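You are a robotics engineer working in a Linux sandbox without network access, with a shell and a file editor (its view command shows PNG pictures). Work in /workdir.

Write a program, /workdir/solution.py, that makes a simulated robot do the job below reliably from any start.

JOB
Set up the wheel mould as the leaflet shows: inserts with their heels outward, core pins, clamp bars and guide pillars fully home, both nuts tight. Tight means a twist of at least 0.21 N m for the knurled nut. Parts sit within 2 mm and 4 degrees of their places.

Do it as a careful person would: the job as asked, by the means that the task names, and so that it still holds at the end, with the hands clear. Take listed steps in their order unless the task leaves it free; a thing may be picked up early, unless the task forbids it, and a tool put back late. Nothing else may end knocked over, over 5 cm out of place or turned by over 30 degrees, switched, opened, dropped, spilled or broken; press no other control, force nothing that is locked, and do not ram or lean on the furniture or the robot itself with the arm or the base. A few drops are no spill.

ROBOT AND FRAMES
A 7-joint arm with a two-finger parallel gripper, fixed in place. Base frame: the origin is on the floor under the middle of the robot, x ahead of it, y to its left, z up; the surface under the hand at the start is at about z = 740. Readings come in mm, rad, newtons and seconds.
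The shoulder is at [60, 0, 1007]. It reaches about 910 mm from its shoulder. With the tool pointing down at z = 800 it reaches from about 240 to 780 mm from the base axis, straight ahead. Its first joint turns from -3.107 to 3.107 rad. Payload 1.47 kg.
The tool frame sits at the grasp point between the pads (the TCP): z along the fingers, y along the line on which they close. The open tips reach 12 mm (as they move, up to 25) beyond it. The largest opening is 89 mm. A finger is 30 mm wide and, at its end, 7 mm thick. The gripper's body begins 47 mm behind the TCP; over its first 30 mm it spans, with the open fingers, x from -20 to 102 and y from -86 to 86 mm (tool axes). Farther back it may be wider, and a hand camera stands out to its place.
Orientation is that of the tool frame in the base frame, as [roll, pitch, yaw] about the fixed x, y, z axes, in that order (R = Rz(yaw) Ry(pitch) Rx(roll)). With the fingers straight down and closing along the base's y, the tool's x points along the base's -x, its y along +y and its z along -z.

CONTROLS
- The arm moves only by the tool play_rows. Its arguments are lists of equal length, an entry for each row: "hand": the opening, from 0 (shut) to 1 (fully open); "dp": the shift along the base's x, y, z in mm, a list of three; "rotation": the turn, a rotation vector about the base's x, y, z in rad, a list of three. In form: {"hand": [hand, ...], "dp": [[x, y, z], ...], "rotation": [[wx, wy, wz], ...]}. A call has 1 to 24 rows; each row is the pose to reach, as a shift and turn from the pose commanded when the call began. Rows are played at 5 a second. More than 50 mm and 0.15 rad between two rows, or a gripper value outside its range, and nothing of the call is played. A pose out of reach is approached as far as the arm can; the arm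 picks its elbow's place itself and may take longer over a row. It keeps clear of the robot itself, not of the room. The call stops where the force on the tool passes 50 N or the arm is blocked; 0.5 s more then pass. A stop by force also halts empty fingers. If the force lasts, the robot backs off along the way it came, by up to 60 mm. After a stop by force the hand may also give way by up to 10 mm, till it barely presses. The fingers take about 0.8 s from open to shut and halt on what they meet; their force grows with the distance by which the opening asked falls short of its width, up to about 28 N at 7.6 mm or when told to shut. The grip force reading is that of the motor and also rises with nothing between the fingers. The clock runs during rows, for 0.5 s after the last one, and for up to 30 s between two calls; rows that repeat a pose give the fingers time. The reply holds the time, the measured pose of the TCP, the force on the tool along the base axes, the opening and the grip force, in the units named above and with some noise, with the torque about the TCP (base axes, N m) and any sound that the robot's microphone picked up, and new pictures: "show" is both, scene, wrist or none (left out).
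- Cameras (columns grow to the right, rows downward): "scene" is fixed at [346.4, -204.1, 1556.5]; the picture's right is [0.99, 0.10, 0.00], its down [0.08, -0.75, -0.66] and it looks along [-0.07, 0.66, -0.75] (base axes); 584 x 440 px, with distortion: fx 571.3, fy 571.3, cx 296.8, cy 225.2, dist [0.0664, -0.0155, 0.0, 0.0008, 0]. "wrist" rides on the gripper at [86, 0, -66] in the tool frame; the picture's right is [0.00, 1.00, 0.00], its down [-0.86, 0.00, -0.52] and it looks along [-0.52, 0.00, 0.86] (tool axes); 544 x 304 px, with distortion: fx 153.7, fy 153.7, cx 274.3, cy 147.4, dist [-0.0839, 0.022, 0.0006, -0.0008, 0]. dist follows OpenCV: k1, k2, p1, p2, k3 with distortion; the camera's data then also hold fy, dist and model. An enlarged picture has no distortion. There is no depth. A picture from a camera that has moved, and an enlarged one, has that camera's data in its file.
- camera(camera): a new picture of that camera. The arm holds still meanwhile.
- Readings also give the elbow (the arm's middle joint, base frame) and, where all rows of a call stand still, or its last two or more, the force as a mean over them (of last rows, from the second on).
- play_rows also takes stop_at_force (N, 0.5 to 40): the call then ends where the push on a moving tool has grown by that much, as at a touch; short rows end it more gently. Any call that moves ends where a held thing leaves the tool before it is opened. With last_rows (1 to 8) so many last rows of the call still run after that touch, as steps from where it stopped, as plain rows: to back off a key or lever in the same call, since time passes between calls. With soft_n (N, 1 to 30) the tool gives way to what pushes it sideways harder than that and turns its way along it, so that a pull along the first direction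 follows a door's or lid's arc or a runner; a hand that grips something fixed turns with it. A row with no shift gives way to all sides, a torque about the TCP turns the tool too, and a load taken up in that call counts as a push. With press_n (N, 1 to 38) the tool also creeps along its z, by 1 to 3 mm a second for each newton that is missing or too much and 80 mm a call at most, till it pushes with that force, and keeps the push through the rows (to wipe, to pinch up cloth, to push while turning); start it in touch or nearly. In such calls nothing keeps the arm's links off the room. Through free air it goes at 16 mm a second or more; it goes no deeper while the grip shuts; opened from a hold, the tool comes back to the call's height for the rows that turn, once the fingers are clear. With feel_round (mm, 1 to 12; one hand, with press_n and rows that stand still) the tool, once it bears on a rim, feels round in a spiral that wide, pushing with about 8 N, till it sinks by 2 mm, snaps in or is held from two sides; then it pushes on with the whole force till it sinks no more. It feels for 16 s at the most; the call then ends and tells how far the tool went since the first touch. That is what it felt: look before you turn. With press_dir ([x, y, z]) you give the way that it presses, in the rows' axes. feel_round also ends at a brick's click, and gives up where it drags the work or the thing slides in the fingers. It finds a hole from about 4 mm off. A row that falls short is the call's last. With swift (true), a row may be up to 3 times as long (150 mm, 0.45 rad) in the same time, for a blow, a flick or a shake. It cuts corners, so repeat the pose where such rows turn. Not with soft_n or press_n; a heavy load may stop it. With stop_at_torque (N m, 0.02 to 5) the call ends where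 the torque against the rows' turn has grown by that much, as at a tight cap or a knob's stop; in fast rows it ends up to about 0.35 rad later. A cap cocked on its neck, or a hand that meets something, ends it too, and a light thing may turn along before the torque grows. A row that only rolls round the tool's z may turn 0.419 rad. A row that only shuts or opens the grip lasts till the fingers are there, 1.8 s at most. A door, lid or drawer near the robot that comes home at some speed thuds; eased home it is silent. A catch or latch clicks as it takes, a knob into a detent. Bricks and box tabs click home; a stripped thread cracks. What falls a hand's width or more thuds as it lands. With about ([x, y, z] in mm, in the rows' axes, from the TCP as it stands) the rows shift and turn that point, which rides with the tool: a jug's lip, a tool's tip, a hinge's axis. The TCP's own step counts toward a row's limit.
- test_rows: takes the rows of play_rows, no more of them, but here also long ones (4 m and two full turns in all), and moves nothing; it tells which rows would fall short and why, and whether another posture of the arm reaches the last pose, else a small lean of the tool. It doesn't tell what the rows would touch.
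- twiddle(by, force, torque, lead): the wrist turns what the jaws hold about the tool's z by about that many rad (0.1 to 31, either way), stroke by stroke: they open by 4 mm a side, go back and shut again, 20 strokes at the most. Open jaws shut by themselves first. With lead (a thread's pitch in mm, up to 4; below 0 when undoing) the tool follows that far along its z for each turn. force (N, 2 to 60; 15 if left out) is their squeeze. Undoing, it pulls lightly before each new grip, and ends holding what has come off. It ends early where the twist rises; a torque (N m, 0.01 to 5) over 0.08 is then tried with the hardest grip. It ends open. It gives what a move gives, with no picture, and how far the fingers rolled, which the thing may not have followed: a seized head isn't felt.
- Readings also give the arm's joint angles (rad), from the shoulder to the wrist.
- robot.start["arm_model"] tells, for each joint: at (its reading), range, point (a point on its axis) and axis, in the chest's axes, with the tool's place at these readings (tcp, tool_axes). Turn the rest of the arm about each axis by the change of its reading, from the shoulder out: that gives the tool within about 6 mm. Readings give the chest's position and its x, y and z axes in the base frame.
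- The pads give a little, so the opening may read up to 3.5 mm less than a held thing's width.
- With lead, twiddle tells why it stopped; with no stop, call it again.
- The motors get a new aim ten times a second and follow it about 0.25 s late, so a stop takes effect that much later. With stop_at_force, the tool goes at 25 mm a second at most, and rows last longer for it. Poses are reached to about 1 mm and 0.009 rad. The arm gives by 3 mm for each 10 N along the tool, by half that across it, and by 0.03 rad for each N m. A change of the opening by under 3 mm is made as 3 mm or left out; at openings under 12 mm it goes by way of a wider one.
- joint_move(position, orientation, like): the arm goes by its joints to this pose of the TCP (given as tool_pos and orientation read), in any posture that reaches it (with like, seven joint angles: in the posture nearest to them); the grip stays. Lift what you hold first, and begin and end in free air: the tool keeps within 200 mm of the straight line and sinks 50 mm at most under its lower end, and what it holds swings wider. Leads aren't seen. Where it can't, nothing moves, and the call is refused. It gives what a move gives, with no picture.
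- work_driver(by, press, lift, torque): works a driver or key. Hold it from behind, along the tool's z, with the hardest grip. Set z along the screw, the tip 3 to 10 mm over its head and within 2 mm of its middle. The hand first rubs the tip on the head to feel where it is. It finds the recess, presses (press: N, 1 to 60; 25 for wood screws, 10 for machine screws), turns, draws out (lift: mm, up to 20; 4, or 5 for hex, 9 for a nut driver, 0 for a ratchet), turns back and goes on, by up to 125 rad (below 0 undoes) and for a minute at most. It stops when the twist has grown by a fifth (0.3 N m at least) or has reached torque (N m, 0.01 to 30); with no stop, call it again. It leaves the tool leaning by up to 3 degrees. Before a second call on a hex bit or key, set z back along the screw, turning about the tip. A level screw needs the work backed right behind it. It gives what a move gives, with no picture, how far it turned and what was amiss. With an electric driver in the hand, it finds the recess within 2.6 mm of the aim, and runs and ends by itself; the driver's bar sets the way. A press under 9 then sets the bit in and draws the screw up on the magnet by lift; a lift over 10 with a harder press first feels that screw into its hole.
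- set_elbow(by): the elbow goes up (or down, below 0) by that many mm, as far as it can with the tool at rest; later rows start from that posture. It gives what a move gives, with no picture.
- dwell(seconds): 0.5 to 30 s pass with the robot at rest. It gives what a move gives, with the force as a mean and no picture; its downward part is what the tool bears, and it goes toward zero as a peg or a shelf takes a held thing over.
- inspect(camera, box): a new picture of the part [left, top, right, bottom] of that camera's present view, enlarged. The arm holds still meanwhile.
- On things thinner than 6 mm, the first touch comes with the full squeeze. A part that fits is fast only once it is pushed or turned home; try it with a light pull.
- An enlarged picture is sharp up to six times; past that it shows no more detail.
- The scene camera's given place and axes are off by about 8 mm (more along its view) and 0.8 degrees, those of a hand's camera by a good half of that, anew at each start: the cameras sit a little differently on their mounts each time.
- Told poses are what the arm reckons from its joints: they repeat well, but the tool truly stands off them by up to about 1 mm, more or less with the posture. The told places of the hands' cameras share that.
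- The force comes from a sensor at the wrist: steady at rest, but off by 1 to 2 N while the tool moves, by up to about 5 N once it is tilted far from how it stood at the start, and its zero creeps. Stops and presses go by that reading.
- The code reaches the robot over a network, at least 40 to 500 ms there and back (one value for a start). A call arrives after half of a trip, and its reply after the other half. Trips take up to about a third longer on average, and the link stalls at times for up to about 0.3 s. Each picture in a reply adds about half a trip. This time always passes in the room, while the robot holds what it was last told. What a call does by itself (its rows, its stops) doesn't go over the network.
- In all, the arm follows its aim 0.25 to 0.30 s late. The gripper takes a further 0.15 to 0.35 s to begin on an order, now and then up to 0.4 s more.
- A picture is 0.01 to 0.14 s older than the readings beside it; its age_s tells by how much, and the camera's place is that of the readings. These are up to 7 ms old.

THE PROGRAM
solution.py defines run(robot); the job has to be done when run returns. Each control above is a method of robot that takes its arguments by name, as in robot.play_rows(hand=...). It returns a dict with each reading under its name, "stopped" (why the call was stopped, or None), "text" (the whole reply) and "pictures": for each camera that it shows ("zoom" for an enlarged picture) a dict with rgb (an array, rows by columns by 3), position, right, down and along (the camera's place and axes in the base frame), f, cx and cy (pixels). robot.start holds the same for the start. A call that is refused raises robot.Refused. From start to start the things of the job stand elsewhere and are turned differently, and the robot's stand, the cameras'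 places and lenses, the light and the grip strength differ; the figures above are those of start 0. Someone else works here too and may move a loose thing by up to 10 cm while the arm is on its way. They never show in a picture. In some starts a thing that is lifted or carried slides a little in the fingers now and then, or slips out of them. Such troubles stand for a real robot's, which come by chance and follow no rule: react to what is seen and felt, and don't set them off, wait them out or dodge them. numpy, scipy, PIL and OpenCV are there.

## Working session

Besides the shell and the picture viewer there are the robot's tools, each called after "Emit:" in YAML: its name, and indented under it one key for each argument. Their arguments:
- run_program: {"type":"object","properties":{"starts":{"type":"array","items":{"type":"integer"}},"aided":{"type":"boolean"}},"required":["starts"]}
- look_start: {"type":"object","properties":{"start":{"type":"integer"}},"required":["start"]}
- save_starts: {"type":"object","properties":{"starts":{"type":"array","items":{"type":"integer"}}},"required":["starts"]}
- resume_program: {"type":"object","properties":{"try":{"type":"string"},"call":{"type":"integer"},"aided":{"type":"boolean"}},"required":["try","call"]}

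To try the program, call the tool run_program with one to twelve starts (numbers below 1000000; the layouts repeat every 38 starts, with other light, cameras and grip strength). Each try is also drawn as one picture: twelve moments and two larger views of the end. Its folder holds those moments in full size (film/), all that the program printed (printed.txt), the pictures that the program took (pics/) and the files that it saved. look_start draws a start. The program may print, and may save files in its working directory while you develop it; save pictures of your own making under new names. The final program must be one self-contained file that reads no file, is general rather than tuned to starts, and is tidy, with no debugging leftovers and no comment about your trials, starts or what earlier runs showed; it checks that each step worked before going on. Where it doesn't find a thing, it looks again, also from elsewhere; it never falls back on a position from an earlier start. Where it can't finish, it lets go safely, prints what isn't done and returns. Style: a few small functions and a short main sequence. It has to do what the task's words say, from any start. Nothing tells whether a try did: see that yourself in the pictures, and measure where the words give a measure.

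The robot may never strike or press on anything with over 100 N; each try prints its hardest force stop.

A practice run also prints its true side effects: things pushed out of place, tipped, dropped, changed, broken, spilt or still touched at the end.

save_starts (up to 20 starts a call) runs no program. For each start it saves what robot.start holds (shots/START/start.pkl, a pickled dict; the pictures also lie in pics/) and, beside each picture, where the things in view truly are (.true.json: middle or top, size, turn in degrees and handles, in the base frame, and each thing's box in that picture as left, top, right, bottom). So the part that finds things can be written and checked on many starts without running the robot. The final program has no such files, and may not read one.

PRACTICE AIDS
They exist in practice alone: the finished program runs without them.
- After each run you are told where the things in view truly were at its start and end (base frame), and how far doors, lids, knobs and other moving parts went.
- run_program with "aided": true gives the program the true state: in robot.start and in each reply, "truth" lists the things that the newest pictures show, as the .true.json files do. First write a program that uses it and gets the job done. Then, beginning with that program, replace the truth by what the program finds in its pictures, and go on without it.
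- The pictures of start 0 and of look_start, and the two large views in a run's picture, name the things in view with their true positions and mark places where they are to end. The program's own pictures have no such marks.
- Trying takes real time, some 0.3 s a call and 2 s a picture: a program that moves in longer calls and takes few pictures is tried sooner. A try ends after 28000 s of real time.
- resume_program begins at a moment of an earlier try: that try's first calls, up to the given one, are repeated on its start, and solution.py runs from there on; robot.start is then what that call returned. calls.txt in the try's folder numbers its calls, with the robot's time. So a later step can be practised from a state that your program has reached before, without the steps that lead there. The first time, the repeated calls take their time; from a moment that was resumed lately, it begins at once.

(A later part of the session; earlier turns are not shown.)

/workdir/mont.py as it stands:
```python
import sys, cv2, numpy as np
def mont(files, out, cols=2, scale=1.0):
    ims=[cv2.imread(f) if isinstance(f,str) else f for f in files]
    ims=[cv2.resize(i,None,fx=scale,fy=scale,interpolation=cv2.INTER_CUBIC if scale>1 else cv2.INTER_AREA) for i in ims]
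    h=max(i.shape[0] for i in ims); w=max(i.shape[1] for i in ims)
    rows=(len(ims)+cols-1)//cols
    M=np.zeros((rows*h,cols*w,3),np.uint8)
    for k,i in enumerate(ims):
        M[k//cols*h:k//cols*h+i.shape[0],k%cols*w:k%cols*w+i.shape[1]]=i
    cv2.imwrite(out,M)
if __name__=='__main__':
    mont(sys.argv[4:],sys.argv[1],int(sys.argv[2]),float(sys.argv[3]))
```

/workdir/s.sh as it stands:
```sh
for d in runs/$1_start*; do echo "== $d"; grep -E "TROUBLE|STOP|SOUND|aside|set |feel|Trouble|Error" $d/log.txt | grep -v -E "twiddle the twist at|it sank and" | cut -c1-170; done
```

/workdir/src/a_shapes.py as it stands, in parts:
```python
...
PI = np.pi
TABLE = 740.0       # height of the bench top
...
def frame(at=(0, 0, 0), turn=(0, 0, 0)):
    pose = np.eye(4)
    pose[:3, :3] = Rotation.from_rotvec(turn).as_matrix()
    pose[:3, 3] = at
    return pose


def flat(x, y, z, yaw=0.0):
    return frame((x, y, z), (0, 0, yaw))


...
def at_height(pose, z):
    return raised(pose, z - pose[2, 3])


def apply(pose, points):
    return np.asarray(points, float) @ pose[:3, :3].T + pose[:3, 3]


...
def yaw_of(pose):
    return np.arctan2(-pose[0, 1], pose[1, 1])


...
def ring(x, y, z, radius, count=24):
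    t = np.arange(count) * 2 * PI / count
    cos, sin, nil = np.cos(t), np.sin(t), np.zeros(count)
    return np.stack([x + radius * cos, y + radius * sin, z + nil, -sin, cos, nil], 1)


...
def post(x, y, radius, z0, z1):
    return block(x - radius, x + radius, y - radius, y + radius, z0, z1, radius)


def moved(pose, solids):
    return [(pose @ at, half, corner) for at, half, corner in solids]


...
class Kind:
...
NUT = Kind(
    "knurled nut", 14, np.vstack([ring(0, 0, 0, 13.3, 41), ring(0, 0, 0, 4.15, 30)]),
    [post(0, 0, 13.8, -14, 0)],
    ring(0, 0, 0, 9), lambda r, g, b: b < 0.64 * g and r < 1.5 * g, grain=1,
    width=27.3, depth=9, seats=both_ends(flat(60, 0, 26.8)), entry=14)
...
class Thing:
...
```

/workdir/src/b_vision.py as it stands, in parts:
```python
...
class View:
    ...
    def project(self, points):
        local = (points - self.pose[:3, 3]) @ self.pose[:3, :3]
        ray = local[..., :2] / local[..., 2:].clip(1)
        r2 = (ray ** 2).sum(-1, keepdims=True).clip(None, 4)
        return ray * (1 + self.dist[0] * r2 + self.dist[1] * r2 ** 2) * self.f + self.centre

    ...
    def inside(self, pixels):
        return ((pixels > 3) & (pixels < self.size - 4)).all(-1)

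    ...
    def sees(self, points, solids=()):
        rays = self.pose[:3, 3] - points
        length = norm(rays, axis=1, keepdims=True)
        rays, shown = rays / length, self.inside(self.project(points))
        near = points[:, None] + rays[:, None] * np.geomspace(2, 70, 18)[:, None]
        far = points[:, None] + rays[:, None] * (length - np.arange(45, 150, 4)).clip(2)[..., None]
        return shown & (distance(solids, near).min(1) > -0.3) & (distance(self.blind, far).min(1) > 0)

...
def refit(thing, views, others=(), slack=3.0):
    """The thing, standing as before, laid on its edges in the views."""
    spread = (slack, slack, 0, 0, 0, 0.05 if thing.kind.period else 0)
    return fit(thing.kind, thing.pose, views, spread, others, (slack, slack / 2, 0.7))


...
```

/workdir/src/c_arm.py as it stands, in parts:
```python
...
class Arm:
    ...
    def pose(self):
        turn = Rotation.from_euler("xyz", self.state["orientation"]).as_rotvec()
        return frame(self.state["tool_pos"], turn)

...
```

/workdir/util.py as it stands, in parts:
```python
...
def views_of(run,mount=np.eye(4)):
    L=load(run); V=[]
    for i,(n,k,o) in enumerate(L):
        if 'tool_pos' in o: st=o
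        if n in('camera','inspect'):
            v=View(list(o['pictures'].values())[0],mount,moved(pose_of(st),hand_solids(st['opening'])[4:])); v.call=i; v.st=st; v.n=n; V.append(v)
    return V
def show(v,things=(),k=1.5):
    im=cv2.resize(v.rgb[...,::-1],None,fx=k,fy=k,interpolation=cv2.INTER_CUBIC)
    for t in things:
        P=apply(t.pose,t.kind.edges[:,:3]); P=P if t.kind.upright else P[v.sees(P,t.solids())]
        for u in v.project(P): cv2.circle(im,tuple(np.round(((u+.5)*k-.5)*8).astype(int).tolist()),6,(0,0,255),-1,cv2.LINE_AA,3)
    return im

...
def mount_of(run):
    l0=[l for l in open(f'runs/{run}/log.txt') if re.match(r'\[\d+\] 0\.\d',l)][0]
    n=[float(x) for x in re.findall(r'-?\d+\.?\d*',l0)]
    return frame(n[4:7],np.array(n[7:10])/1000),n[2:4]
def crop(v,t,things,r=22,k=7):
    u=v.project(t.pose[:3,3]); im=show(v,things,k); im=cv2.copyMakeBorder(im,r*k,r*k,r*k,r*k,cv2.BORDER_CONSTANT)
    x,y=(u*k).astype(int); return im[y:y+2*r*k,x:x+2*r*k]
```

Emit:
run_program:
  starts: [79,83,84,86,87,88,89,90,91,92]

```text
start 79: the program ran to its end; ended at 937 s after 447 calls; force stops 0; side effects: none; picture: runs/022_start79/film.png
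truly, at the start (base frame, mm): cavity insert middle [315.0, 377.0, 753.0], turned 75.0 degrees; core pin middle [427.0, -176.0, 755.0], turned 177.0 degrees; cavity insert middle [436.0, 224.0, 753.0], turned 39.0 degrees; core pin middle [599.0, 178.0, 755.0], turned 43.0 degrees; cavity insert middle [556.0, 299.0, 753.0], turned -13.0 degrees; core pin middle [361.0, -45.0, 755.0], turned -179.0 degrees; cavity insert middle [297.0, 231.0, 753.0], turned 34.0 degrees; core pin middle [607.0, -72.0, 755.0], turned -116.0 degrees; clamp bar middle [333.0, -124.0, 746.0], turned 72.0 degrees; guide pillar middle [263.0, 172.0, 775.0], turned -88.0 degrees; clamp bar middle [318.0, 100.0, 746.0], turned -118.0 degrees; guide pillar middle [411.0, 298.0, 775.0], turned -89.0 degrees; knurled nut middle [373.0, 16.0, 747.0], turned 145.0 degrees; knurled nut middle [418.0, -101.0, 747.0], turned 80.0 degrees; shipping label middle [525.0, 555.0, 815.0], turned -90.0 degrees; red tape gun middle [358.0, 584.0, 769.0], turned -70.0 degrees
truly, at the end (base frame, mm): cavity insert middle [497.0, 99.0, 767.0], turned 90.0 degrees; core pin middle [497.0, 44.0, 775.0], turned -93.0 degrees; cavity insert middle [443.0, 41.0, 767.0], turned -90.0 degrees; core pin middle [497.0, 96.0, 775.0], turned -18.0 degrees; cavity insert middle [497.0, 41.0, 767.0], turned -90.0 degrees; core pin middle [443.0, 96.0, 775.0], turned 150.0 degrees; cavity insert middle [443.0, 99.0, 767.0], turned 90.0 degrees; core pin middle [443.0, 45.0, 775.0], turned 4.0 degrees; clamp bar middle [470.0, 128.0, 774.0], turned 90.0 degrees; guide pillar middle [514.0, -15.0, 779.0], turned -89.0 degrees; clamp bar middle [470.0, 13.0, 774.0], turned -90.0 degrees; guide pillar middle [426.0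, 155.0, 779.0], turned -60.0 degrees; knurled nut middle [470.0, 10.0, 787.0], turned -178.0 degrees; knurled nut middle [470.0, 130.0, 787.0], turned 147.0 degrees; mould bolster middle [477.0, 70.0, 767.0], turned -90.0 degrees; core pin holder middle [510.0, -135.0, 750.0], turned -90.0 degrees
The wheel mould is set up.
real 677 calls 448

start 83: the program ran to its end; ended at 1049 s after 504 calls; force stops 0; side effects: none; picture: runs/022_start83/film.png
truly, at the start (base frame, mm): cavity insert middle [374.0, 557.0, 753.0], turned 56.0 degrees; core pin middle [568.0, 130.0, 755.0], turned 127.0 degrees; cavity insert middle [298.0, 437.0, 753.0], turned -154.0 degrees; core pin middle [673.0, 222.0, 755.0], turned 99.0 degrees; cavity insert middle [389.0, 386.0, 753.0], turned -138.0 degrees; core pin middle [767.0, 101.0, 755.0], turned -140.0 degrees; cavity insert middle [232.0, 373.0, 753.0], turned 56.0 degrees; core pin middle [696.0, 60.0, 755.0], turned -106.0 degrees; clamp bar middle [286.0, 262.0, 746.0], turned 28.0 degrees; guide pillar middle [360.0, 177.0, 775.0], turned -77.0 degrees; clamp bar middle [529.0, 85.0, 746.0], turned 17.0 degrees; guide pillar middle [298.0, 329.0, 775.0], turned -35.0 degrees; knurled nut middle [470.0, 143.0, 747.0], turned 35.0 degrees; knurled nut middle [399.0, 250.0, 747.0], turned 96.0 degrees; mould bolster middle [536.0, 281.0, 767.0], turned -45.0 degrees
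truly, at the end (base frame, mm): cavity insert middle [532.0, 237.0, 767.0], turned -45.0 degrees; core pin middle [493.0, 275.0, 775.0], turned -158.0 degrees; cavity insert middle [529.0, 316.0, 767.0], turned 135.0 degrees; core pin middle [530.0, 239.0, 775.0], turned 24.0 degrees; cavity insert middle [490.0, 277.0, 767.0], turned 135.0 degrees; core pin middle [568.0, 277.0, 775.0], turned 175.0 degrees; cavity insert middle [570.0, 275.0, 767.0], turned -45.0 degrees; core pin middle [532.0, 314.0, 775.0], turned -121.0 degrees; clamp bar middle [571.0, 235.0, 774.0], turned -45.0 degrees; guide pillar middle [439.0, 305.0, 779.0], turned -122.0 degrees; clamp bar middle [490.0, 317.0, 774.0], turned 134.0 degrees; guide pillar middle [622.0, 247.0, 779.0], turned -20.0 degrees; knurled nut middle [573.0, 234.0, 787.0], turned -35.0 degrees; knurled nut middle [488.0, 318.0, 787.0], turned 30.0 degrees; mould bolster middle [536.0, 281.0, 767.0], turned -45.0 degrees; core pin holder middle [704.0, 159.0, 750.0], turned -45.0 degrees
The wheel mould is set up.
real 771 calls 505

start 84: the program ran to its end; ended at 1002 s after 512 calls; force stops 0; side effects: none; picture: runs/022_start84/film.png
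truly, at the start (base frame, mm): cavity insert middle [322.0, 386.0, 753.0], turned -41.0 degrees; core pin middle [379.0, 309.0, 755.0], turned 143.0 degrees; cavity insert middle [178.0, 779.0, 753.0], turned -15.0 degrees; core pin middle [419.0, 603.0, 755.0], turned -166.0 degrees; cavity insert middle [81.0, 588.0, 753.0], turned 72.0 degrees; core pin middle [344.0, 332.0, 755.0], turned -108.0 degrees; cavity insert middle [124.0, 481.0, 753.0], turned -39.0 degrees; core pin middle [326.0, 285.0, 755.0], turned 58.0 degrees; clamp bar middle [254.0, 359.0, 746.0], turned 39.0 degrees; guide pillar middle [186.0, 543.0, 775.0], turned -24.0 degrees; clamp bar middle [457.0, 362.0, 746.0], turned -50.0 degrees; guide pillar middle [205.0, 458.0, 775.0], turned -68.0 degrees; knurled nut middle [403.0, 204.0, 747.0], turned 138.0 degrees; knurled nut middle [591.0, 293.0, 747.0], turned 165.0 degrees; red tape gun middle [-54.0, 772.0, 769.0], turned -25.0 degrees; shipping label middle [85.0, 870.0, 815.0], turned -45.0 degrees
truly, at the end (base frame, mm): cavity insert middle [428.0, 486.0, 767.0], turned -45.0 degrees; core pin middle [390.0, 526.0, 775.0], turned 98.0 degrees; cavity insert middle [388.0, 528.0, 767.0], turned 135.0 degrees; core pin middle [426.0, 489.0, 775.0], turned -121.0 degrees; cavity insert middle [349.0, 489.0, 767.0], turned 135.0 degrees; core pin middle [388.0, 450.0, 775.0], turned -153.0 degrees; cavity insert middle [390.0, 448.0, 767.0], turned -45.0 degrees; core pin middle [351.0, 487.0, 775.0], turned 12.0 degrees; clamp bar middle [348.0, 528.0, 774.0], turned 135.0 degrees; guide pillar middle [298.0, 517.0, 779.0], turned 21.0 degrees; clamp bar middle [429.0, 448.0, 774.0], turned -45.0 degrees; guide pillar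 middle [480.0, 459.0, 779.0], turned -31.0 degrees; knurled nut middle [431.0, 445.0, 787.0], turned -171.0 degrees; knurled nut middle [347.0, 530.0, 787.0], turned -144.0 degrees; mould bolster middle [394.0, 493.0, 767.0], turned -45.0 degrees; core pin holder middle [562.0, 371.0, 750.0], turned -45.0 degrees
The wheel mould is set up.
real 708 calls 513

start 86: the program ran to its end; ended at 974 s after 491 calls; force stops 0; side effects: none; picture: runs/022_start86/film.png
truly, at the start (base frame, mm): cavity insert middle [420.0, 238.0, 753.0], turned 104.0 degrees; core pin middle [726.0, 184.0, 755.0], turned 153.0 degrees; cavity insert middle [439.0, 111.0, 753.0], turned -54.0 degrees; core pin middle [677.0, 44.0, 755.0], turned 120.0 degrees; cavity insert middle [744.0, 74.0, 753.0], turned -85.0 degrees; core pin middle [728.0, -8.0, 755.0], turned 61.0 degrees; cavity insert middle [537.0, 476.0, 753.0], turned 61.0 degrees; core pin middle [554.0, -29.0, 755.0], turned 67.0 degrees; clamp bar middle [520.0, 221.0, 746.0], turned 7.0 degrees; guide pillar middle [598.0, 395.0, 775.0], turned -122.0 degrees; clamp bar middle [461.0, 33.0, 746.0], turned 65.0 degrees; guide pillar middle [426.0, 385.0, 775.0], turned -85.0 degrees; knurled nut middle [751.0, 232.0, 747.0], turned 17.0 degrees; knurled nut middle [530.0, -102.0, 747.0], turned -127.0 degrees
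truly, at the end (base frame, mm): cavity insert middle [647.0, 199.0, 767.0], turned 90.0 degrees; core pin middle [647.0, 195.0, 775.0], turned -146.0 degrees; cavity insert middle [647.0, 141.0, 767.0], turned -90.0 degrees; core pin middle [593.0, 144.0, 775.0], turned 90.0 degrees; cavity insert middle [593.0, 141.0, 767.0], turned -90.0 degrees; core pin middle [648.0, 144.0, 775.0], turned 151.0 degrees; cavity insert middle [593.0, 199.0, 767.0], turned 90.0 degrees; core pin middle [593.0, 196.0, 775.0], turned 37.0 degrees; clamp bar middle [620.0, 113.0, 774.0], turned -90.0 degrees; guide pillar middle [576.0, 255.0, 779.0], turned 177.0 degrees; clamp bar middle [620.0, 227.0, 774.0], turned 90.0 degrees; guide pillar middle [664.0, 85.0, 779.0], turned -176.0 degrees; knurled nut middle [620.0, 230.0, 787.0], turned 52.0 degrees; knurled nut middle [620.0, 110.0, 787.0], turned -180.0 degrees; mould bolster middle [628.0, 170.0, 767.0], turned -90.0 degrees; mould leaflet middle [905.0, 214.0, 873.0], turned -94.0 degrees
The wheel mould is set up.
real 733 calls 492

start 87: the program ran to its end; ended at 1043 s after 444 calls; force stops 0; side effects: none; picture: runs/022_start87/film.png
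truly, at the start (base frame, mm): cavity insert middle [406.0, 180.0, 753.0], turned -127.0 degrees; core pin middle [481.0, -124.0, 755.0], turned 135.0 degrees; cavity insert middle [555.0, 461.0, 753.0], turned -26.0 degrees; core pin middle [623.0, 144.0, 755.0], turned -79.0 degrees; cavity insert middle [449.0, 393.0, 753.0], turned 87.0 degrees; core pin middle [627.0, 65.0, 755.0], turned -105.0 degrees; cavity insert middle [342.0, 414.0, 753.0], turned 114.0 degrees; core pin middle [539.0, 34.0, 755.0], turned 84.0 degrees; clamp bar middle [353.0, 321.0, 746.0], turned 176.0 degrees; guide pillar middle [478.0, 307.0, 775.0], turned -65.0 degrees; clamp bar middle [340.0, 52.0, 746.0], turned -163.0 degrees; guide pillar middle [457.0, 465.0, 775.0], turned -115.0 degrees; knurled nut middle [487.0, -79.0, 747.0], turned 98.0 degrees; knurled nut middle [424.0, 61.0, 747.0], turned -34.0 degrees; core pin holder middle [560.0, -35.0, 750.0], turned -90.0 degrees; mould bolster middle [528.0, 170.0, 767.0], turned -90.0 degrees
truly, at the end (base frame, mm): cavity insert middle [493.0, 141.0, 767.0], turned -90.0 degrees; core pin middle [547.0, 144.0, 775.0], turned -134.0 degrees; cavity insert middle [547.0, 141.0, 767.0], turned -90.0 degrees; core pin middle [493.0, 144.0, 775.0], turned -20.0 degrees; cavity insert middle [493.0, 199.0, 767.0], turned 90.0 degrees; core pin middle [547.0, 196.0, 775.0], turned -165.0 degrees; cavity insert middle [547.0, 199.0, 767.0], turned 90.0 degrees; core pin middle [493.0, 196.0, 775.0], turned 54.0 degrees; clamp bar middle [520.0, 227.0, 774.0], turned 89.0 degrees; guide pillar middle [476.0, 255.0, 779.0], turned -5.0 degrees; clamp bar middle [520.0, 112.0, 774.0], turned -90.0 degrees; guide pillar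 middle [564.0, 85.0, 779.0], turned 155.0 degrees; knurled nut middle [520.0, 230.0, 787.0], turned 4.0 degrees; mould bolster middle [527.0, 170.0, 767.0], turned -90.0 degrees; core pin holder middle [560.0, -35.0, 750.0], turned -90.0 degrees; mould leaflet middle [793.0, 104.0, 873.0], turned -103.0 degrees
The wheel mould is set up.
real 703 calls 445

start 88: the program ran to its end; ended at 1043 s after 491 calls; force stops 0; side effects: none; picture: runs/022_start88/film.png
truly, at the start (base frame, mm): cavity insert middle [77.0, 597.0, 753.0], turned 12.0 degrees; core pin middle [470.0, 250.0, 755.0], turned 30.0 degrees; cavity insert middle [174.0, 692.0, 753.0], turned 62.0 degrees; core pin middle [432.0, 418.0, 755.0], turned -120.0 degrees; cavity insert middle [157.0, 552.0, 753.0], turned -133.0 degrees; core pin middle [324.0, 296.0, 755.0], turned -161.0 degrees; cavity insert middle [128.0, 757.0, 753.0], turned 4.0 degrees; core pin middle [255.0, 298.0, 755.0], turned -158.0 degrees; clamp bar middle [185.0, 338.0, 746.0], turned 163.0 degrees; guide pillar middle [138.0, 380.0, 775.0], turned -31.0 degrees; clamp bar middle [297.0, 190.0, 746.0], turned -111.0 degrees; guide pillar middle [15.0, 576.0, 775.0], turned -41.0 degrees; knurled nut middle [390.0, 153.0, 747.0], turned -93.0 degrees; knurled nut middle [540.0, 426.0, 747.0], turned 164.0 degrees; mould bolster middle [288.0, 458.0, 767.0], turned -45.0 degrees; core pin holder middle [456.0, 336.0, 750.0], turned -45.0 degrees
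truly, at the end (base frame, mm): cavity insert middle [243.0, 454.0, 767.0], turned 135.0 degrees; core pin middle [245.0, 452.0, 775.0], turned 15.0 degrees; cavity insert middle [322.0, 451.0, 767.0], turned -45.0 degrees; core pin middle [320.0, 453.0, 775.0], turned -165.0 degrees; cavity insert middle [284.0, 413.0, 767.0], turned -45.0 degrees; core pin middle [281.0, 415.0, 775.0], turned -86.0 degrees; cavity insert middle [281.0, 492.0, 767.0], turned 135.0 degrees; core pin middle [283.0, 490.0, 775.0], turned 157.0 degrees; clamp bar middle [243.0, 493.0, 774.0], turned 135.0 degrees; guide pillar middle [374.0, 424.0, 779.0], turned -99.0 degrees; clamp bar middle [323.0, 412.0, 774.0], turned -45.0 degrees; guide pillar middle [191.0, 482.0, 779.0], turned -116.0 degrees; knurled nut middle [240.0, 495.0, 787.0], turned -131.0 degrees; knurled nut middle [325.0, 410.0, 787.0], turned 95.0 degrees; mould bolster middle [288.0, 458.0, 767.0], turned -45.0 degrees; mould leaflet middle [427.0, 711.0, 873.0], turned -34.0 degrees
The wheel mould is set up.
real 734 calls 492

start 89: the program ran to its end; ended at 974 s after 473 calls; force stops 0; side effects: none; picture: runs/022_start89/film.png
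truly, at the start (base frame, mm): cavity insert middle [430.0, 470.0, 753.0], turned 125.0 degrees; core pin middle [160.0, 595.0, 755.0], turned -59.0 degrees; cavity insert middle [131.0, 653.0, 753.0], turned -23.0 degrees; core pin middle [331.0, 341.0, 755.0], turned 154.0 degrees; cavity insert middle [-25.0, 491.0, 753.0], turned 116.0 degrees; core pin middle [290.0, 356.0, 755.0], turned 22.0 degrees; cavity insert middle [164.0, 731.0, 753.0], turned -162.0 degrees; core pin middle [397.0, 526.0, 755.0], turned -13.0 degrees; clamp bar middle [55.0, 431.0, 746.0], turned 77.0 degrees; guide pillar middle [104.0, 493.0, 775.0], turned -42.0 degrees; clamp bar middle [183.0, 357.0, 746.0], turned -149.0 degrees; guide pillar middle [5.0, 564.0, 775.0], turned -40.0 degrees; knurled nut middle [316.0, 598.0, 747.0], turned -107.0 degrees; knurled nut middle [290.0, 205.0, 747.0], turned -93.0 degrees; mould bolster middle [253.0, 493.0, 767.0], turned -45.0 degrees; core pin holder middle [421.0, 371.0, 750.0], turned -45.0 degrees
truly, at the end (base frame, mm): cavity insert middle [246.0, 528.0, 767.0], turned 135.0 degrees; core pin middle [210.0, 488.0, 775.0], turned -134.0 degrees; cavity insert middle [248.0, 448.0, 767.0], turned -45.0 degrees; core pin middle [285.0, 489.0, 775.0], turned -131.0 degrees; cavity insert middle [208.0, 490.0, 767.0], turned 135.0 degrees; core pin middle [248.0, 526.0, 775.0], turned -83.0 degrees; cavity insert middle [287.0, 487.0, 767.0], turned -45.0 degrees; core pin middle [246.0, 451.0, 775.0], turned 33.0 degrees; clamp bar middle [288.0, 447.0, 774.0], turned -46.0 degrees; guide pillar middle [156.0, 517.0, 779.0], turned 3.0 degrees; clamp bar middle [206.0, 529.0, 774.0], turned 134.0 degrees; guide pillar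 middle [338.0, 459.0, 779.0], turned -26.0 degrees; knurled nut middle [205.0, 530.0, 787.0], turned -176.0 degrees; knurled nut middle [290.0, 446.0, 787.0], turned -43.0 degrees; mould bolster middle [253.0, 493.0, 767.0], turned -45.0 degrees; core pin holder middle [421.0, 371.0, 750.0], turned -45.0 degrees
The wheel mould is set up.
real 723 calls 474

start 90: the program ran to its end; ended at 1414 s after 704 calls; force stops 0; side effects: none; picture: runs/022_start90/film.png
truly, at the start (base frame, mm): cavity insert middle [151.0, 645.0, 753.0], turned -90.0 degrees; core pin middle [349.0, 348.0, 755.0], turned -52.0 degrees; cavity insert middle [88.0, 592.0, 753.0], turned -168.0 degrees; core pin middle [628.0, 434.0, 755.0], turned 179.0 degrees; cavity insert middle [303.0, 681.0, 753.0], turned -140.0 degrees; core pin middle [176.0, 491.0, 755.0], turned 55.0 degrees; cavity insert middle [525.0, 569.0, 753.0], turned -31.0 degrees; core pin middle [310.0, 327.0, 755.0], turned 78.0 degrees; clamp bar middle [249.0, 659.0, 746.0], turned -131.0 degrees; guide pillar middle [218.0, 549.0, 775.0], turned -68.0 degrees; clamp bar middle [430.0, 269.0, 746.0], turned 50.0 degrees; guide pillar middle [177.0, 572.0, 775.0], turned -47.0 degrees; knurled nut middle [280.0, 447.0, 747.0], turned 132.0 degrees; knurled nut middle [511.0, 279.0, 747.0], turned -144.0 degrees; mould bolster middle [394.0, 493.0, 767.0], turned -45.0 degrees; red tape gun middle [-54.0, 772.0, 769.0], turned -25.0 degrees
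truly, at the end (base frame, mm): cavity insert middle [390.0, 448.0, 767.0], turned -45.0 degrees; core pin middle [352.0, 488.0, 775.0], turned -97.0 degrees; cavity insert middle [428.0, 487.0, 767.0], turned -45.0 degrees; core pin middle [388.0, 451.0, 775.0], turned -106.0 degrees; cavity insert middle [388.0, 528.0, 767.0], turned 135.0 degrees; core pin middle [390.0, 526.0, 775.0], turned -20.0 degrees; cavity insert middle [350.0, 489.0, 767.0], turned 135.0 degrees; core pin middle [426.0, 489.0, 775.0], turned 123.0 degrees; clamp bar middle [348.0, 529.0, 774.0], turned 134.0 degrees; guide pillar middle [218.0, 549.0, 775.0], turned -68.0 degrees; clamp bar middle [429.0, 448.0, 774.0], turned -45.0 degrees; guide pillar middle [177.0, 572.0, 775.0], turned -47.0 degrees; knurled nut middle [323.0, 379.0, 753.0], turned 24.0 degrees; knurled nut middle [431.0, 446.0, 787.0], turned -92.0 degrees; mould bolster middle [394.0, 493.0, 767.0], turned -45.0 degrees; core pin holder middle [562.0, 371.0, 750.0], turned -45.0 degrees
Stopped, as the knurled nut is not where it was. Not fitted: 1 x knurled nut, 2 x guide pillar
real 914 calls 705

start 91: the program ran to its end; ended at 899 s after 441 calls; force stops 0; side effects: none; picture: runs/022_start91/film.png
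truly, at the start (base frame, mm): cavity insert middle [53.0, 480.0, 753.0], turned -124.0 degrees; core pin middle [245.0, 325.0, 755.0], turned -84.0 degrees; cavity insert middle [135.0, 641.0, 753.0], turned 39.0 degrees; core pin middle [259.0, 386.0, 755.0], turned -125.0 degrees; cavity insert middle [262.0, 579.0, 753.0], turned -106.0 degrees; core pin middle [302.0, 325.0, 755.0], turned -173.0 degrees; cavity insert middle [204.0, 664.0, 753.0], turned -20.0 degrees; core pin middle [505.0, 425.0, 755.0], turned 57.0 degrees; clamp bar middle [414.0, 242.0, 746.0], turned 130.0 degrees; guide pillar middle [242.0, 435.0, 775.0], turned -31.0 degrees; clamp bar middle [379.0, 146.0, 746.0], turned -130.0 degrees; guide pillar middle [131.0, 491.0, 775.0], turned -9.0 degrees; knurled nut middle [356.0, 276.0, 747.0], turned 63.0 degrees; knurled nut middle [628.0, 364.0, 747.0], turned -27.0 degrees; core pin holder middle [527.0, 336.0, 750.0], turned -45.0 degrees; mould bolster middle [359.0, 458.0, 767.0], turned -45.0 degrees
truly, at the end (base frame, mm): cavity insert middle [393.0, 451.0, 767.0], turned -45.0 degrees; core pin middle [390.0, 453.0, 775.0], turned -39.0 degrees; cavity insert middle [313.0, 454.0, 767.0], turned 135.0 degrees; core pin middle [315.0, 452.0, 775.0], turned -80.0 degrees; cavity insert middle [355.0, 413.0, 767.0], turned -45.0 degrees; core pin middle [353.0, 415.0, 775.0], turned -128.0 degrees; cavity insert middle [352.0, 492.0, 767.0], turned 135.0 degrees; core pin middle [354.0, 490.0, 775.0], turned 162.0 degrees; clamp bar middle [313.0, 493.0, 774.0], turned 135.0 degrees; guide pillar middle [262.0, 482.0, 779.0], turned -76.0 degrees; clamp bar middle [394.0, 412.0, 774.0], turned -46.0 degrees; guide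 pillar middle [444.0, 424.0, 779.0], turned -84.0 degrees; knurled nut middle [311.0, 495.0, 787.0], turned 113.0 degrees; knurled nut middle [396.0, 410.0, 787.0], turned 23.0 degrees; mould bolster middle [359.0, 458.0, 767.0], turned -45.0 degrees; mould leaflet middle [477.0, 672.0, 873.0], turned -45.0 degrees
The wheel mould is set up.
real 668 calls 442

start 92: the program ran to its end; ended at 901 s after 448 calls; force stops 0; side effects: none; picture: runs/022_start92/film.png
truly, at the start (base frame, mm): cavity insert middle [106.0, 447.0, 753.0], turned 100.0 degrees; core pin middle [418.0, 577.0, 755.0], turned -83.0 degrees; cavity insert middle [235.0, 365.0, 753.0], turned -161.0 degrees; core pin middle [319.0, 322.0, 755.0], turned -94.0 degrees; cavity insert middle [193.0, 587.0, 753.0], turned -179.0 degrees; core pin middle [501.0, 330.0, 755.0], turned -104.0 degrees; cavity insert middle [335.0, 632.0, 753.0], turned 110.0 degrees; core pin middle [445.0, 159.0, 755.0], turned 98.0 degrees; clamp bar middle [72.0, 532.0, 746.0], turned -51.0 degrees; guide pillar middle [224.0, 517.0, 775.0], turned -44.0 degrees; clamp bar middle [531.0, 177.0, 746.0], turned 103.0 degrees; guide pillar middle [174.0, 401.0, 775.0], turned -6.0 degrees; knurled nut middle [295.0, 255.0, 747.0], turned 126.0 degrees; knurled nut middle [607.0, 378.0, 747.0], turned 91.0 degrees; mould bolster middle [394.0, 423.0, 767.0], turned -45.0 degrees; red tape gun middle [-54.0, 702.0, 769.0], turned -25.0 degrees
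truly, at the end (base frame, mm): cavity insert middle [349.0, 419.0, 767.0], turned 135.0 degrees; core pin middle [427.0, 419.0, 775.0], turned -38.0 degrees; cavity insert middle [390.0, 378.0, 767.0], turned -45.0 degrees; core pin middle [352.0, 417.0, 775.0], turned -139.0 degrees; cavity insert middle [429.0, 416.0, 767.0], turned -45.0 degrees; core pin middle [388.0, 380.0, 775.0], turned -149.0 degrees; cavity insert middle [387.0, 457.0, 767.0], turned 135.0 degrees; core pin middle [390.0, 455.0, 775.0], turned 82.0 degrees; clamp bar middle [429.0, 377.0, 774.0], turned -45.0 degrees; guide pillar middle [480.0, 389.0, 779.0], turned -28.0 degrees; clamp bar middle [348.0, 458.0, 774.0], turned 135.0 degrees; guide pillar middle [298.0, 447.0, 779.0], turned 39.0 degrees; knurled nut middle [346.0, 460.0, 787.0], turned 42.0 degrees; knurled nut middle [431.0, 375.0, 787.0], turned 80.0 degrees; mould bolster middle [394.0, 423.0, 767.0], turned -45.0 degrees; core pin holder middle [562.0, 301.0, 750.0], turned -45.0 degrees
The wheel mould is set up.
real 692 calls 449
```

```bash
cd /workdir; sh s.sh 022; grep -v elbow runs/022_start90/log.txt | awk '/GRASP knurled/{f=1} f' | cut -c1-200 | head -50
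```

```text
== runs/022_start79
== runs/022_start83
[114] TROUBLE the fingers missed the insert 42.4
[287] aside [176.85 -63.44] 0.07 0.2
[293] set True 0.16
== runs/022_start84
[135] aside [226.25 -70.79] -0.57 0.35
[142] set True 0.36
[446] STOP play_rows stopped in row 5: the held thing left the tool; the commanded pose is now the measured one
[446] TROUBLE the arm was stopped in row 5: the held thing left the tool 0.0
[477] aside [ 191.11 -162.41] -0.07 0.61
[482] set True -2.0
== runs/022_start86
[272] TROUBLE the fingers missed the clamp bar 32.0
[317] feel  [-0.18 -0.71 -0.78] [9.7, 9.3, 1.2]
[397] aside [-239.66 -110.73] 0.05 0.2
[403] set True -0.46
== runs/022_start87
[96] feel  [-0.28  0.33 -0.66] [-2.5, -1.5, 9.3]
== runs/022_start88
[136] aside [ 63.62 120.22] 0.09 0.35
[142] set True 0.5
[324] aside [ 176.53 -134.68] 0.05 0.01
[330] set True 0.96
[455] feel  [-1.04 -1.96 22.94] [0.2, -4.3, 8.4]
== runs/022_start89
[97] feel  [-1.29  0.18 -0.91] [-2.1, -2.8, 6.3]
[146] aside [-197.98  -42.45] -1.02 0.35
[152] set True 0.19
[181] feel  [-1.06  0.68 -1.25] [-1.8, -2.7, 6.2]
== runs/022_start90
[105] aside [  14.19 -127.27] 1.1 0.2
[111] set True 0.35
[154] aside [  13.99 -127.3 ] 1.1 0.2
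[155] STOP play_rows stopped in row 5: the held thing left the tool; the commanded pose is now the measured one
[155] TROUBLE the arm was stopped in row 5: the held thing left the tool 25.5
[155] aside [  13.99 -127.3 ] 1.1 0.2
[160] set False -8.0
[160] TROUBLE the insert does not meet the bench where it should 0.0
[305] aside [  42.25 -141.48] 0.1 0.2
[311] set True -0.26
[380] STOP play_rows stopped in row 4: the held thing left the tool; the commanded pose is now the measured one
[380] TROUBLE the arm was stopped in row 4: the held thing left the tool 0.0
[478] STOP play_rows stopped in row 5: the held thing left the tool; the commanded pose is now the measured one
[478] TROUBLE the arm was stopped in row 5: the held thing left the tool 0.0
[501] TROUBLE no knurled nut is to be seen 34.5
[523] TROUBLE the knurled nut is not where it was 34.0
[545] TROUBLE the knurled nut is not where it was 34.5
[567] TROUBLE no knurled nut is to be seen 34.0
[591] TROUBLE the knurled nut is not where it was 34.7
[614] TROUBLE the knurled nut is not where it was 34.5
[636] TROUBLE no knurled nut is to be seen 34.0
[658] TROUBLE the knurled nut is not where it was 34.0
[681] TROUBLE the knurled nut is not where it was 34.0
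[703] TROUBLE the knurled nut is not where it was 34.5
== runs/022_start91
[92] feel  [0.3  1.09 0.6 ] [2.0, 4.6, 3.5]
== runs/022_start92
[436] GRASP knurled nut 17.99 True [510.75 278.59] -0.03 0.0 43.54
[440] sight 0.9 [ 0.06 -0.29] 0.0
[446] hand knurled nut 0.93 [-0.47 -0.26  0.31] [-0.39  0.19 -0.  ] 27.1
[447] bolster 0.95 [ 0.28 -0.03]
[450] hand knurled nut 0.94 [-0.19 -0.1  -0.03] [-0.46  0.16 -0.  ] 27.1
[451] bolster 0.94 [ 0.29 -0.12]
[455] over [-0.31 -0.22  0.12] [-0.11 -0.23  0.3 ]
[456] down False [-0.34  0.29 -0.58]
[457] twiddle None 19.9 [ 0.87  1.09 20.2 ]
[461] STOP twiddle the twist at the wrist rose to the torque asked for
[461] twiddle the twist at the wrist rose to the torque asked for 18.34 [ 0.37  0.49 16.7 ]
[462] twiddle None 0.99 [ 0.57  0.79 16.6 ]
[463] STOP twiddle the twist at the wrist rose to the torque asked for
[463] twiddle the twist at the wrist rose to the torque asked for 0.35 [ 0.57  1.09 16.5 ]
[465] SEATED knurled nut 0 0.89 [ 0.81 -0.78  2.84] 1.0
[469] sight 0.92 [ 0.06 -0.34] 0.0
[470] GRASP knurled nut 17.97 True [279.66 446.77] -0.07 0.0 21.7
[474] sight 0.9 [-0.3   0.04] 0.0
[478] STOP play_rows stopped in row 5: the held thing left the tool; the commanded pose is now the measured one
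[478] TROUBLE the arm was stopped in row 5: the held thing left the tool 0.0
[498] follow 0.81 [-0.44  0.99 -1.01]
[498] survey 3 ['der0.99', 'lar0.96', 'lar0.94']
[501] SEATED knurled nut 1 0.37 [-0.42  1.28 -0.23] 1.0
[501] SEATED knurled nut 1 0.23 [ 0.   -0.31  2.91] 1.0
[501] SEATED knurled nut 1 0.21 [-0.63 -0.21 14.05] 1.0
[501] SEATED knurled nut 1 0.2 [-0.6  -0.27 17.5 ] 1.0
[501] TROUBLE no knurled nut is to be seen 34.5
[520] follow 0.87 [-0.29  1.51 -1.11]
[520] survey 4 ['der0.96', 'lar0.93', 'lar0.90', 'nut0.66']
[523] sight 0.37 [ 0.06 -0.23] 0.0
[523] TROUBLE the knurled nut is not where it was 34.0
[542] follow 0.8 [-0.1  -0.12 -1.38]
[542] survey 4 ['der0.97', 'lar0.87', 'lar0.83', 'nut0.67']
[545] sight 0.24 [-0.02  0.2 ] 0.0
[545] TROUBLE the knurled nut is not where it was 34.5
[564] follow 0.8 [-0.51  0.7  -0.43]
[564] survey 3 ['der0.96', 'lar0.95', 'lar0.91']
[567] SEATED knurled nut 1 0.3 [-0.3   0.98  0.01] 1.0
[567] SEATED knurled nut 1 0.21 [-0.01 -0.19  2.66] 1.0
[567] SEATED knurled nut 1 0.17 [-0.08  0.47 12.74] 1.0
[567] SEATED knurled nut 1 0.11 [-0.05 -0.15 17.27] 1.0
[567] TROUBLE no knurled nut is to be seen 34.0
[588] follow 0.87 [ 0.28  1.29 -1.07]
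[588] survey 4 ['der0.98', 'lar0.95', 'lar0.93', 'nut0.60']
[591] sight 0.41 [-0.46  0.66] 0.0
[591] TROUBLE the knurled nut is not where it was 34.7
[611] follow 0.79 [ 0.07 -0.23 -0.25]
[611] survey 4 ['der0.97', 'lar0.87', 'lar0.81', 'nut0.66']
[614] sight 0.37 [ 0.4  -0.06] 0.0
[614] TROUBLE the knurled nut is not where it was 34.5
```

View /workdir/runs/022_start90/film.png

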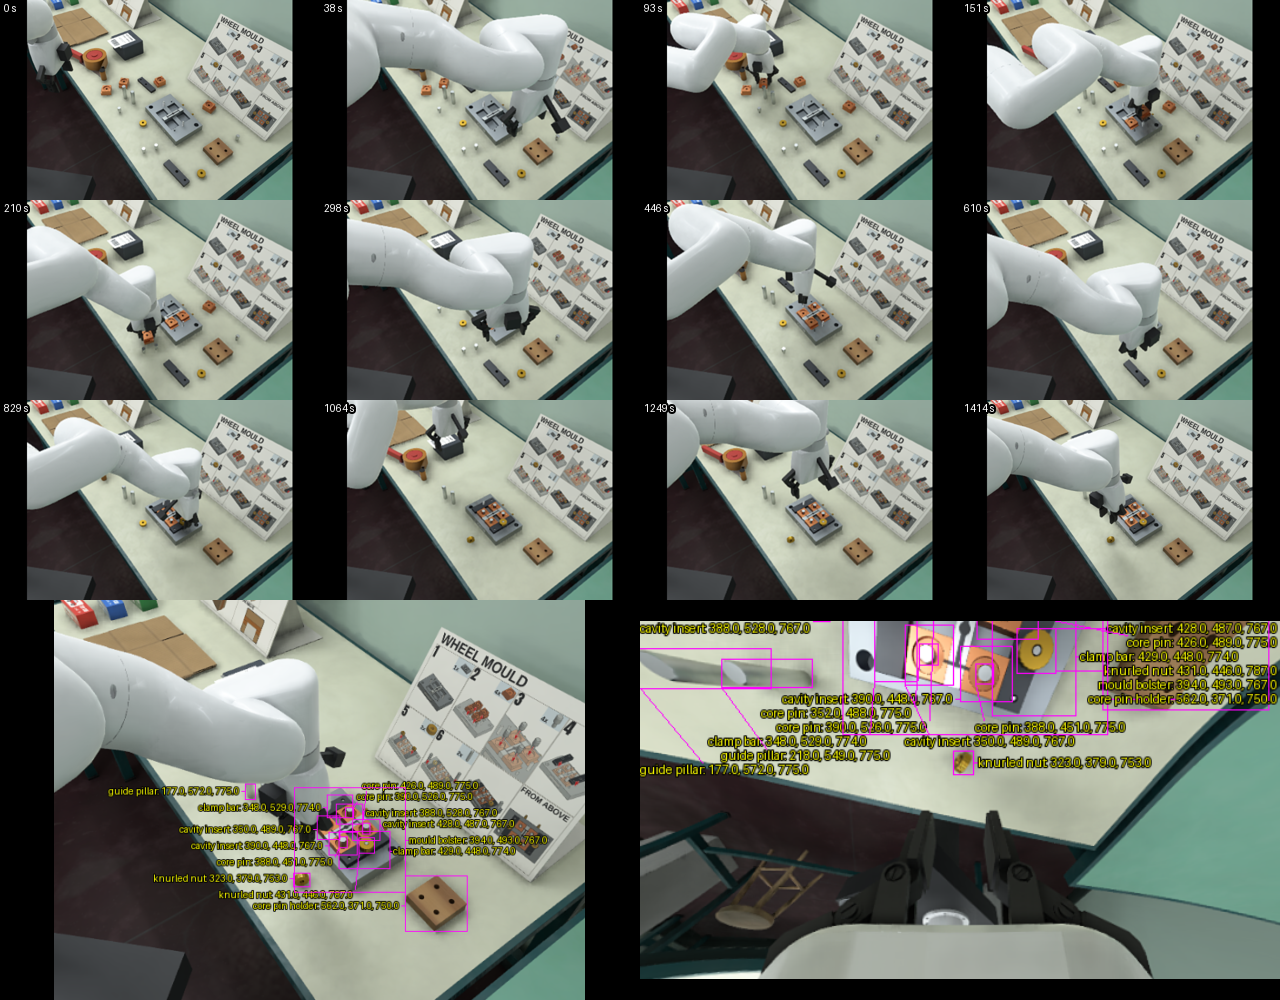

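```bash
cd /workdir; for d in runs/0*_start*; do [ -f $d/log.txt ] || continue; awk -v d=$d '/GRASP/{g=$3" "$4} /TROUBLE.*(held thing left|slipped)/{print d, g, "::", $0}' $d/log.txt | cut -c1-150; done; ls runs/*/log.txt | wc -l; cat > t12.py <<'E'
from util import *
ims=[]
run='022_start90'
m,_=mount_of(run); V=views_of(run,m)
for c in (523,545,591):
    v=[v for v in V if v.call==c][0]
    ims.append(cv2.resize(show(v,[],1.4),(760,425)))
v=[v for v in V if v.call<=498 and v.n=='inspect'][-8:]
cr=[crop(w,Thing(NUT,flat(323,379,753)),[],r=18,k=5) for w in v if w.inside(w.project(np.array([323,379,753.])))]
cr=(cr+[cr[0]*0]*8)[:8]
ims.append(cv2.resize(np.vstack([np.hstack(cr[:4]),np.hstack(cr[4:])]),(760,425)))
cv2.imwrite('v/a.png',np.vstack([np.hstack(ims[:2]),np.hstack(ims[2:])]))
E
python3 t12.py
```

```text
runs/011_start2 insert 7.15 :: [145] TROUBLE the arm was stopped on its way: stopped in row 4: the held thing left the tool; the commanded pose is now
runs/013_start15 insert 17.98 :: [49] TROUBLE the arm was stopped in row 4: the held thing left the tool 0.0
runs/017_start18 insert 8.03 :: [136] TROUBLE the arm was stopped in row 3: the held thing left the tool 0.0
runs/018_start18 insert 17.42 :: [163] TROUBLE the arm was stopped in row 6: the held thing left the tool 0.0
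runs/019_start49 insert 17.49 :: [157] TROUBLE the arm was stopped in row 4: the held thing left the tool 0.0
runs/021_start84 insert 6.19 :: [140] TROUBLE the arm was stopped in row 5: the held thing left the tool 0.0
runs/022_start84 guide pillar :: [446] TROUBLE the arm was stopped in row 5: the held thing left the tool 0.0
runs/022_start90 insert 6.93 :: [155] TROUBLE the arm was stopped in row 5: the held thing left the tool 25.5
runs/022_start90 clamp bar :: [380] TROUBLE the arm was stopped in row 4: the held thing left the tool 0.0
runs/022_start90 knurled nut :: [478] TROUBLE the arm was stopped in row 5: the held thing left the tool 0.0
76
```

View /workdir/v/a.png

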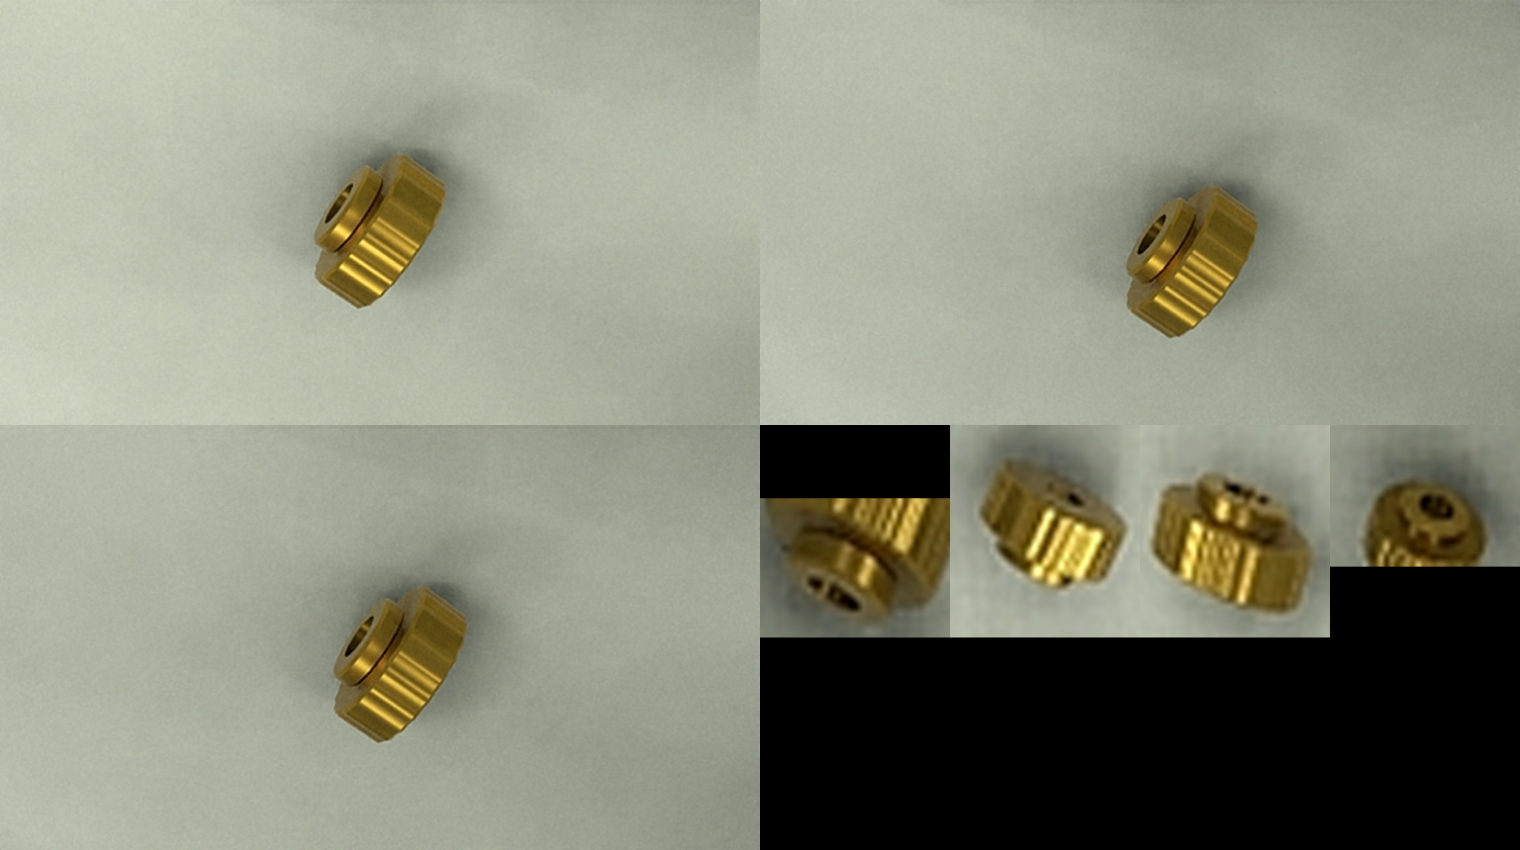

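```bash
cd /workdir; cat > t13.py <<'E'
from util import *
def mk(P,pitch):
    R,t,r,h,H=P
    edges=np.vstack([ring(0,0,0,R,41),ring(0,0,-t,R,41),ring(0,0,-H,r,30),ring(0,0,0,h,16),ring(0,0,-H,h,16)])
    solids=[post(0,0,R,-t,0),post(0,0,r,-H,-t)]
    turn = frame(turn=(0, pitch, 0))
    points, tangents = np.hsplit(edges, 2)
    size = np.ptp(apply(turn, points), axis=0)
    rest = frame(size * (0.5, 0.5, 0) - apply(turn, points).max(0)) @ turn
    return Kind("t", size[2], np.hstack([apply(rest, points), apply(turn, tangents)]).round(3), moved(rest, solids), period=2*PI)
P0=np.array([13.4,9,8,4.15,14])
cases=[]
for run,cs,pitch,xy in (('022_start90',(523,545,591,614,658),PI/2,(323,379)),('019_start53',(768,791,817),PI,(419,346))):
    m,_=mount_of(run); V=views_of(run,m); K=mk(P0,pitch)
    for c in cs:
        v=[v for v in V if v.call==c][0]
        t=max((refit(refit(Thing(K,flat(*xy,TABLE+K.height,y)),[v]),[v]) for y in np.arange(24 if pitch<2 else 1)*PI/12),key=lambda t:t.score); print(t.score,t.pose[:2,3],yaw_of(t.pose)); cases.append((v,pitch,t.pose))
def fits(P):
    return [refit(Thing(mk(P,a),at_height(p,TABLE+mk(P,a).height)),[v]) for v,a,p in cases]
sc=lambda P:np.array([t.score for t in fits(P)])
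P=P0.copy(); s=sc(P); print(s)
for it in range(3):
    for i in range(5):
        for d in (-.5,.5,-.2,.2):
            Q=P.copy(); Q[i]+=d; q=sc(Q)
            if q.mean()>s.mean()+.002: P,s=Q,q
    print(P,s.mean(),s)
ims=[]
for (v,a,p),t in list(zip(cases,fits(P)))[::2]:
    im=cv2.resize(v.rgb[...,::-1],None,fx=2.4,fy=2.4); Q=apply(t.pose,t.kind.edges[:,:3]); Q=Q[v.sees(Q,t.solids())]
    for u in v.project(Q): cv2.circle(im,tuple(np.round((u+.5)*2.4-.5).astype(int).tolist()),1,(255,0,0),-1)
    x,y=(v.project(t.pose[:3,3])*2.4).astype(int); ims.append(im[y-180:y+180,x-180:x+180])
cv2.imwrite('v/a.png',np.hstack(ims))
E
OMP_NUM_THREADS=1 timeout 550 python3 t13.py
```

```text
0.74 [323.28 378.48] -1.130070364772997
0.83 [323.11 378.66] -1.1360455658286874
0.86 [323.21 378.54] -1.135836305344226
0.85 [322.67 378.56] -1.1725492536136848
0.78 [322.54 378.46] -1.1780194667664599
0.7798165137614679 [417.81 346.64] 3.934908925896737e-05
0.8240740740740741 [417.67 346.55] 6.169149088780782e-05
0.7889908256880734 [417.48 346.42] 1.4625121348414895e-06
[0.82 0.82 0.84 0.79 0.82 0.78 0.81 0.78]
[13.2   9.    8.2   4.35 14.  ] 0.8265137614678899 [0.85 0.81 0.82 0.78 0.82 0.85 0.84 0.83]
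[13.2   9.    8.2   4.35 14.  ] 0.8265137614678899 [0.85 0.81 0.82 0.78 0.82 0.85 0.84 0.83]
[13.2   9.    8.2   4.35 14.  ] 0.8265137614678899 [0.85 0.81 0.82 0.78 0.82 0.85 0.84 0.83]
```

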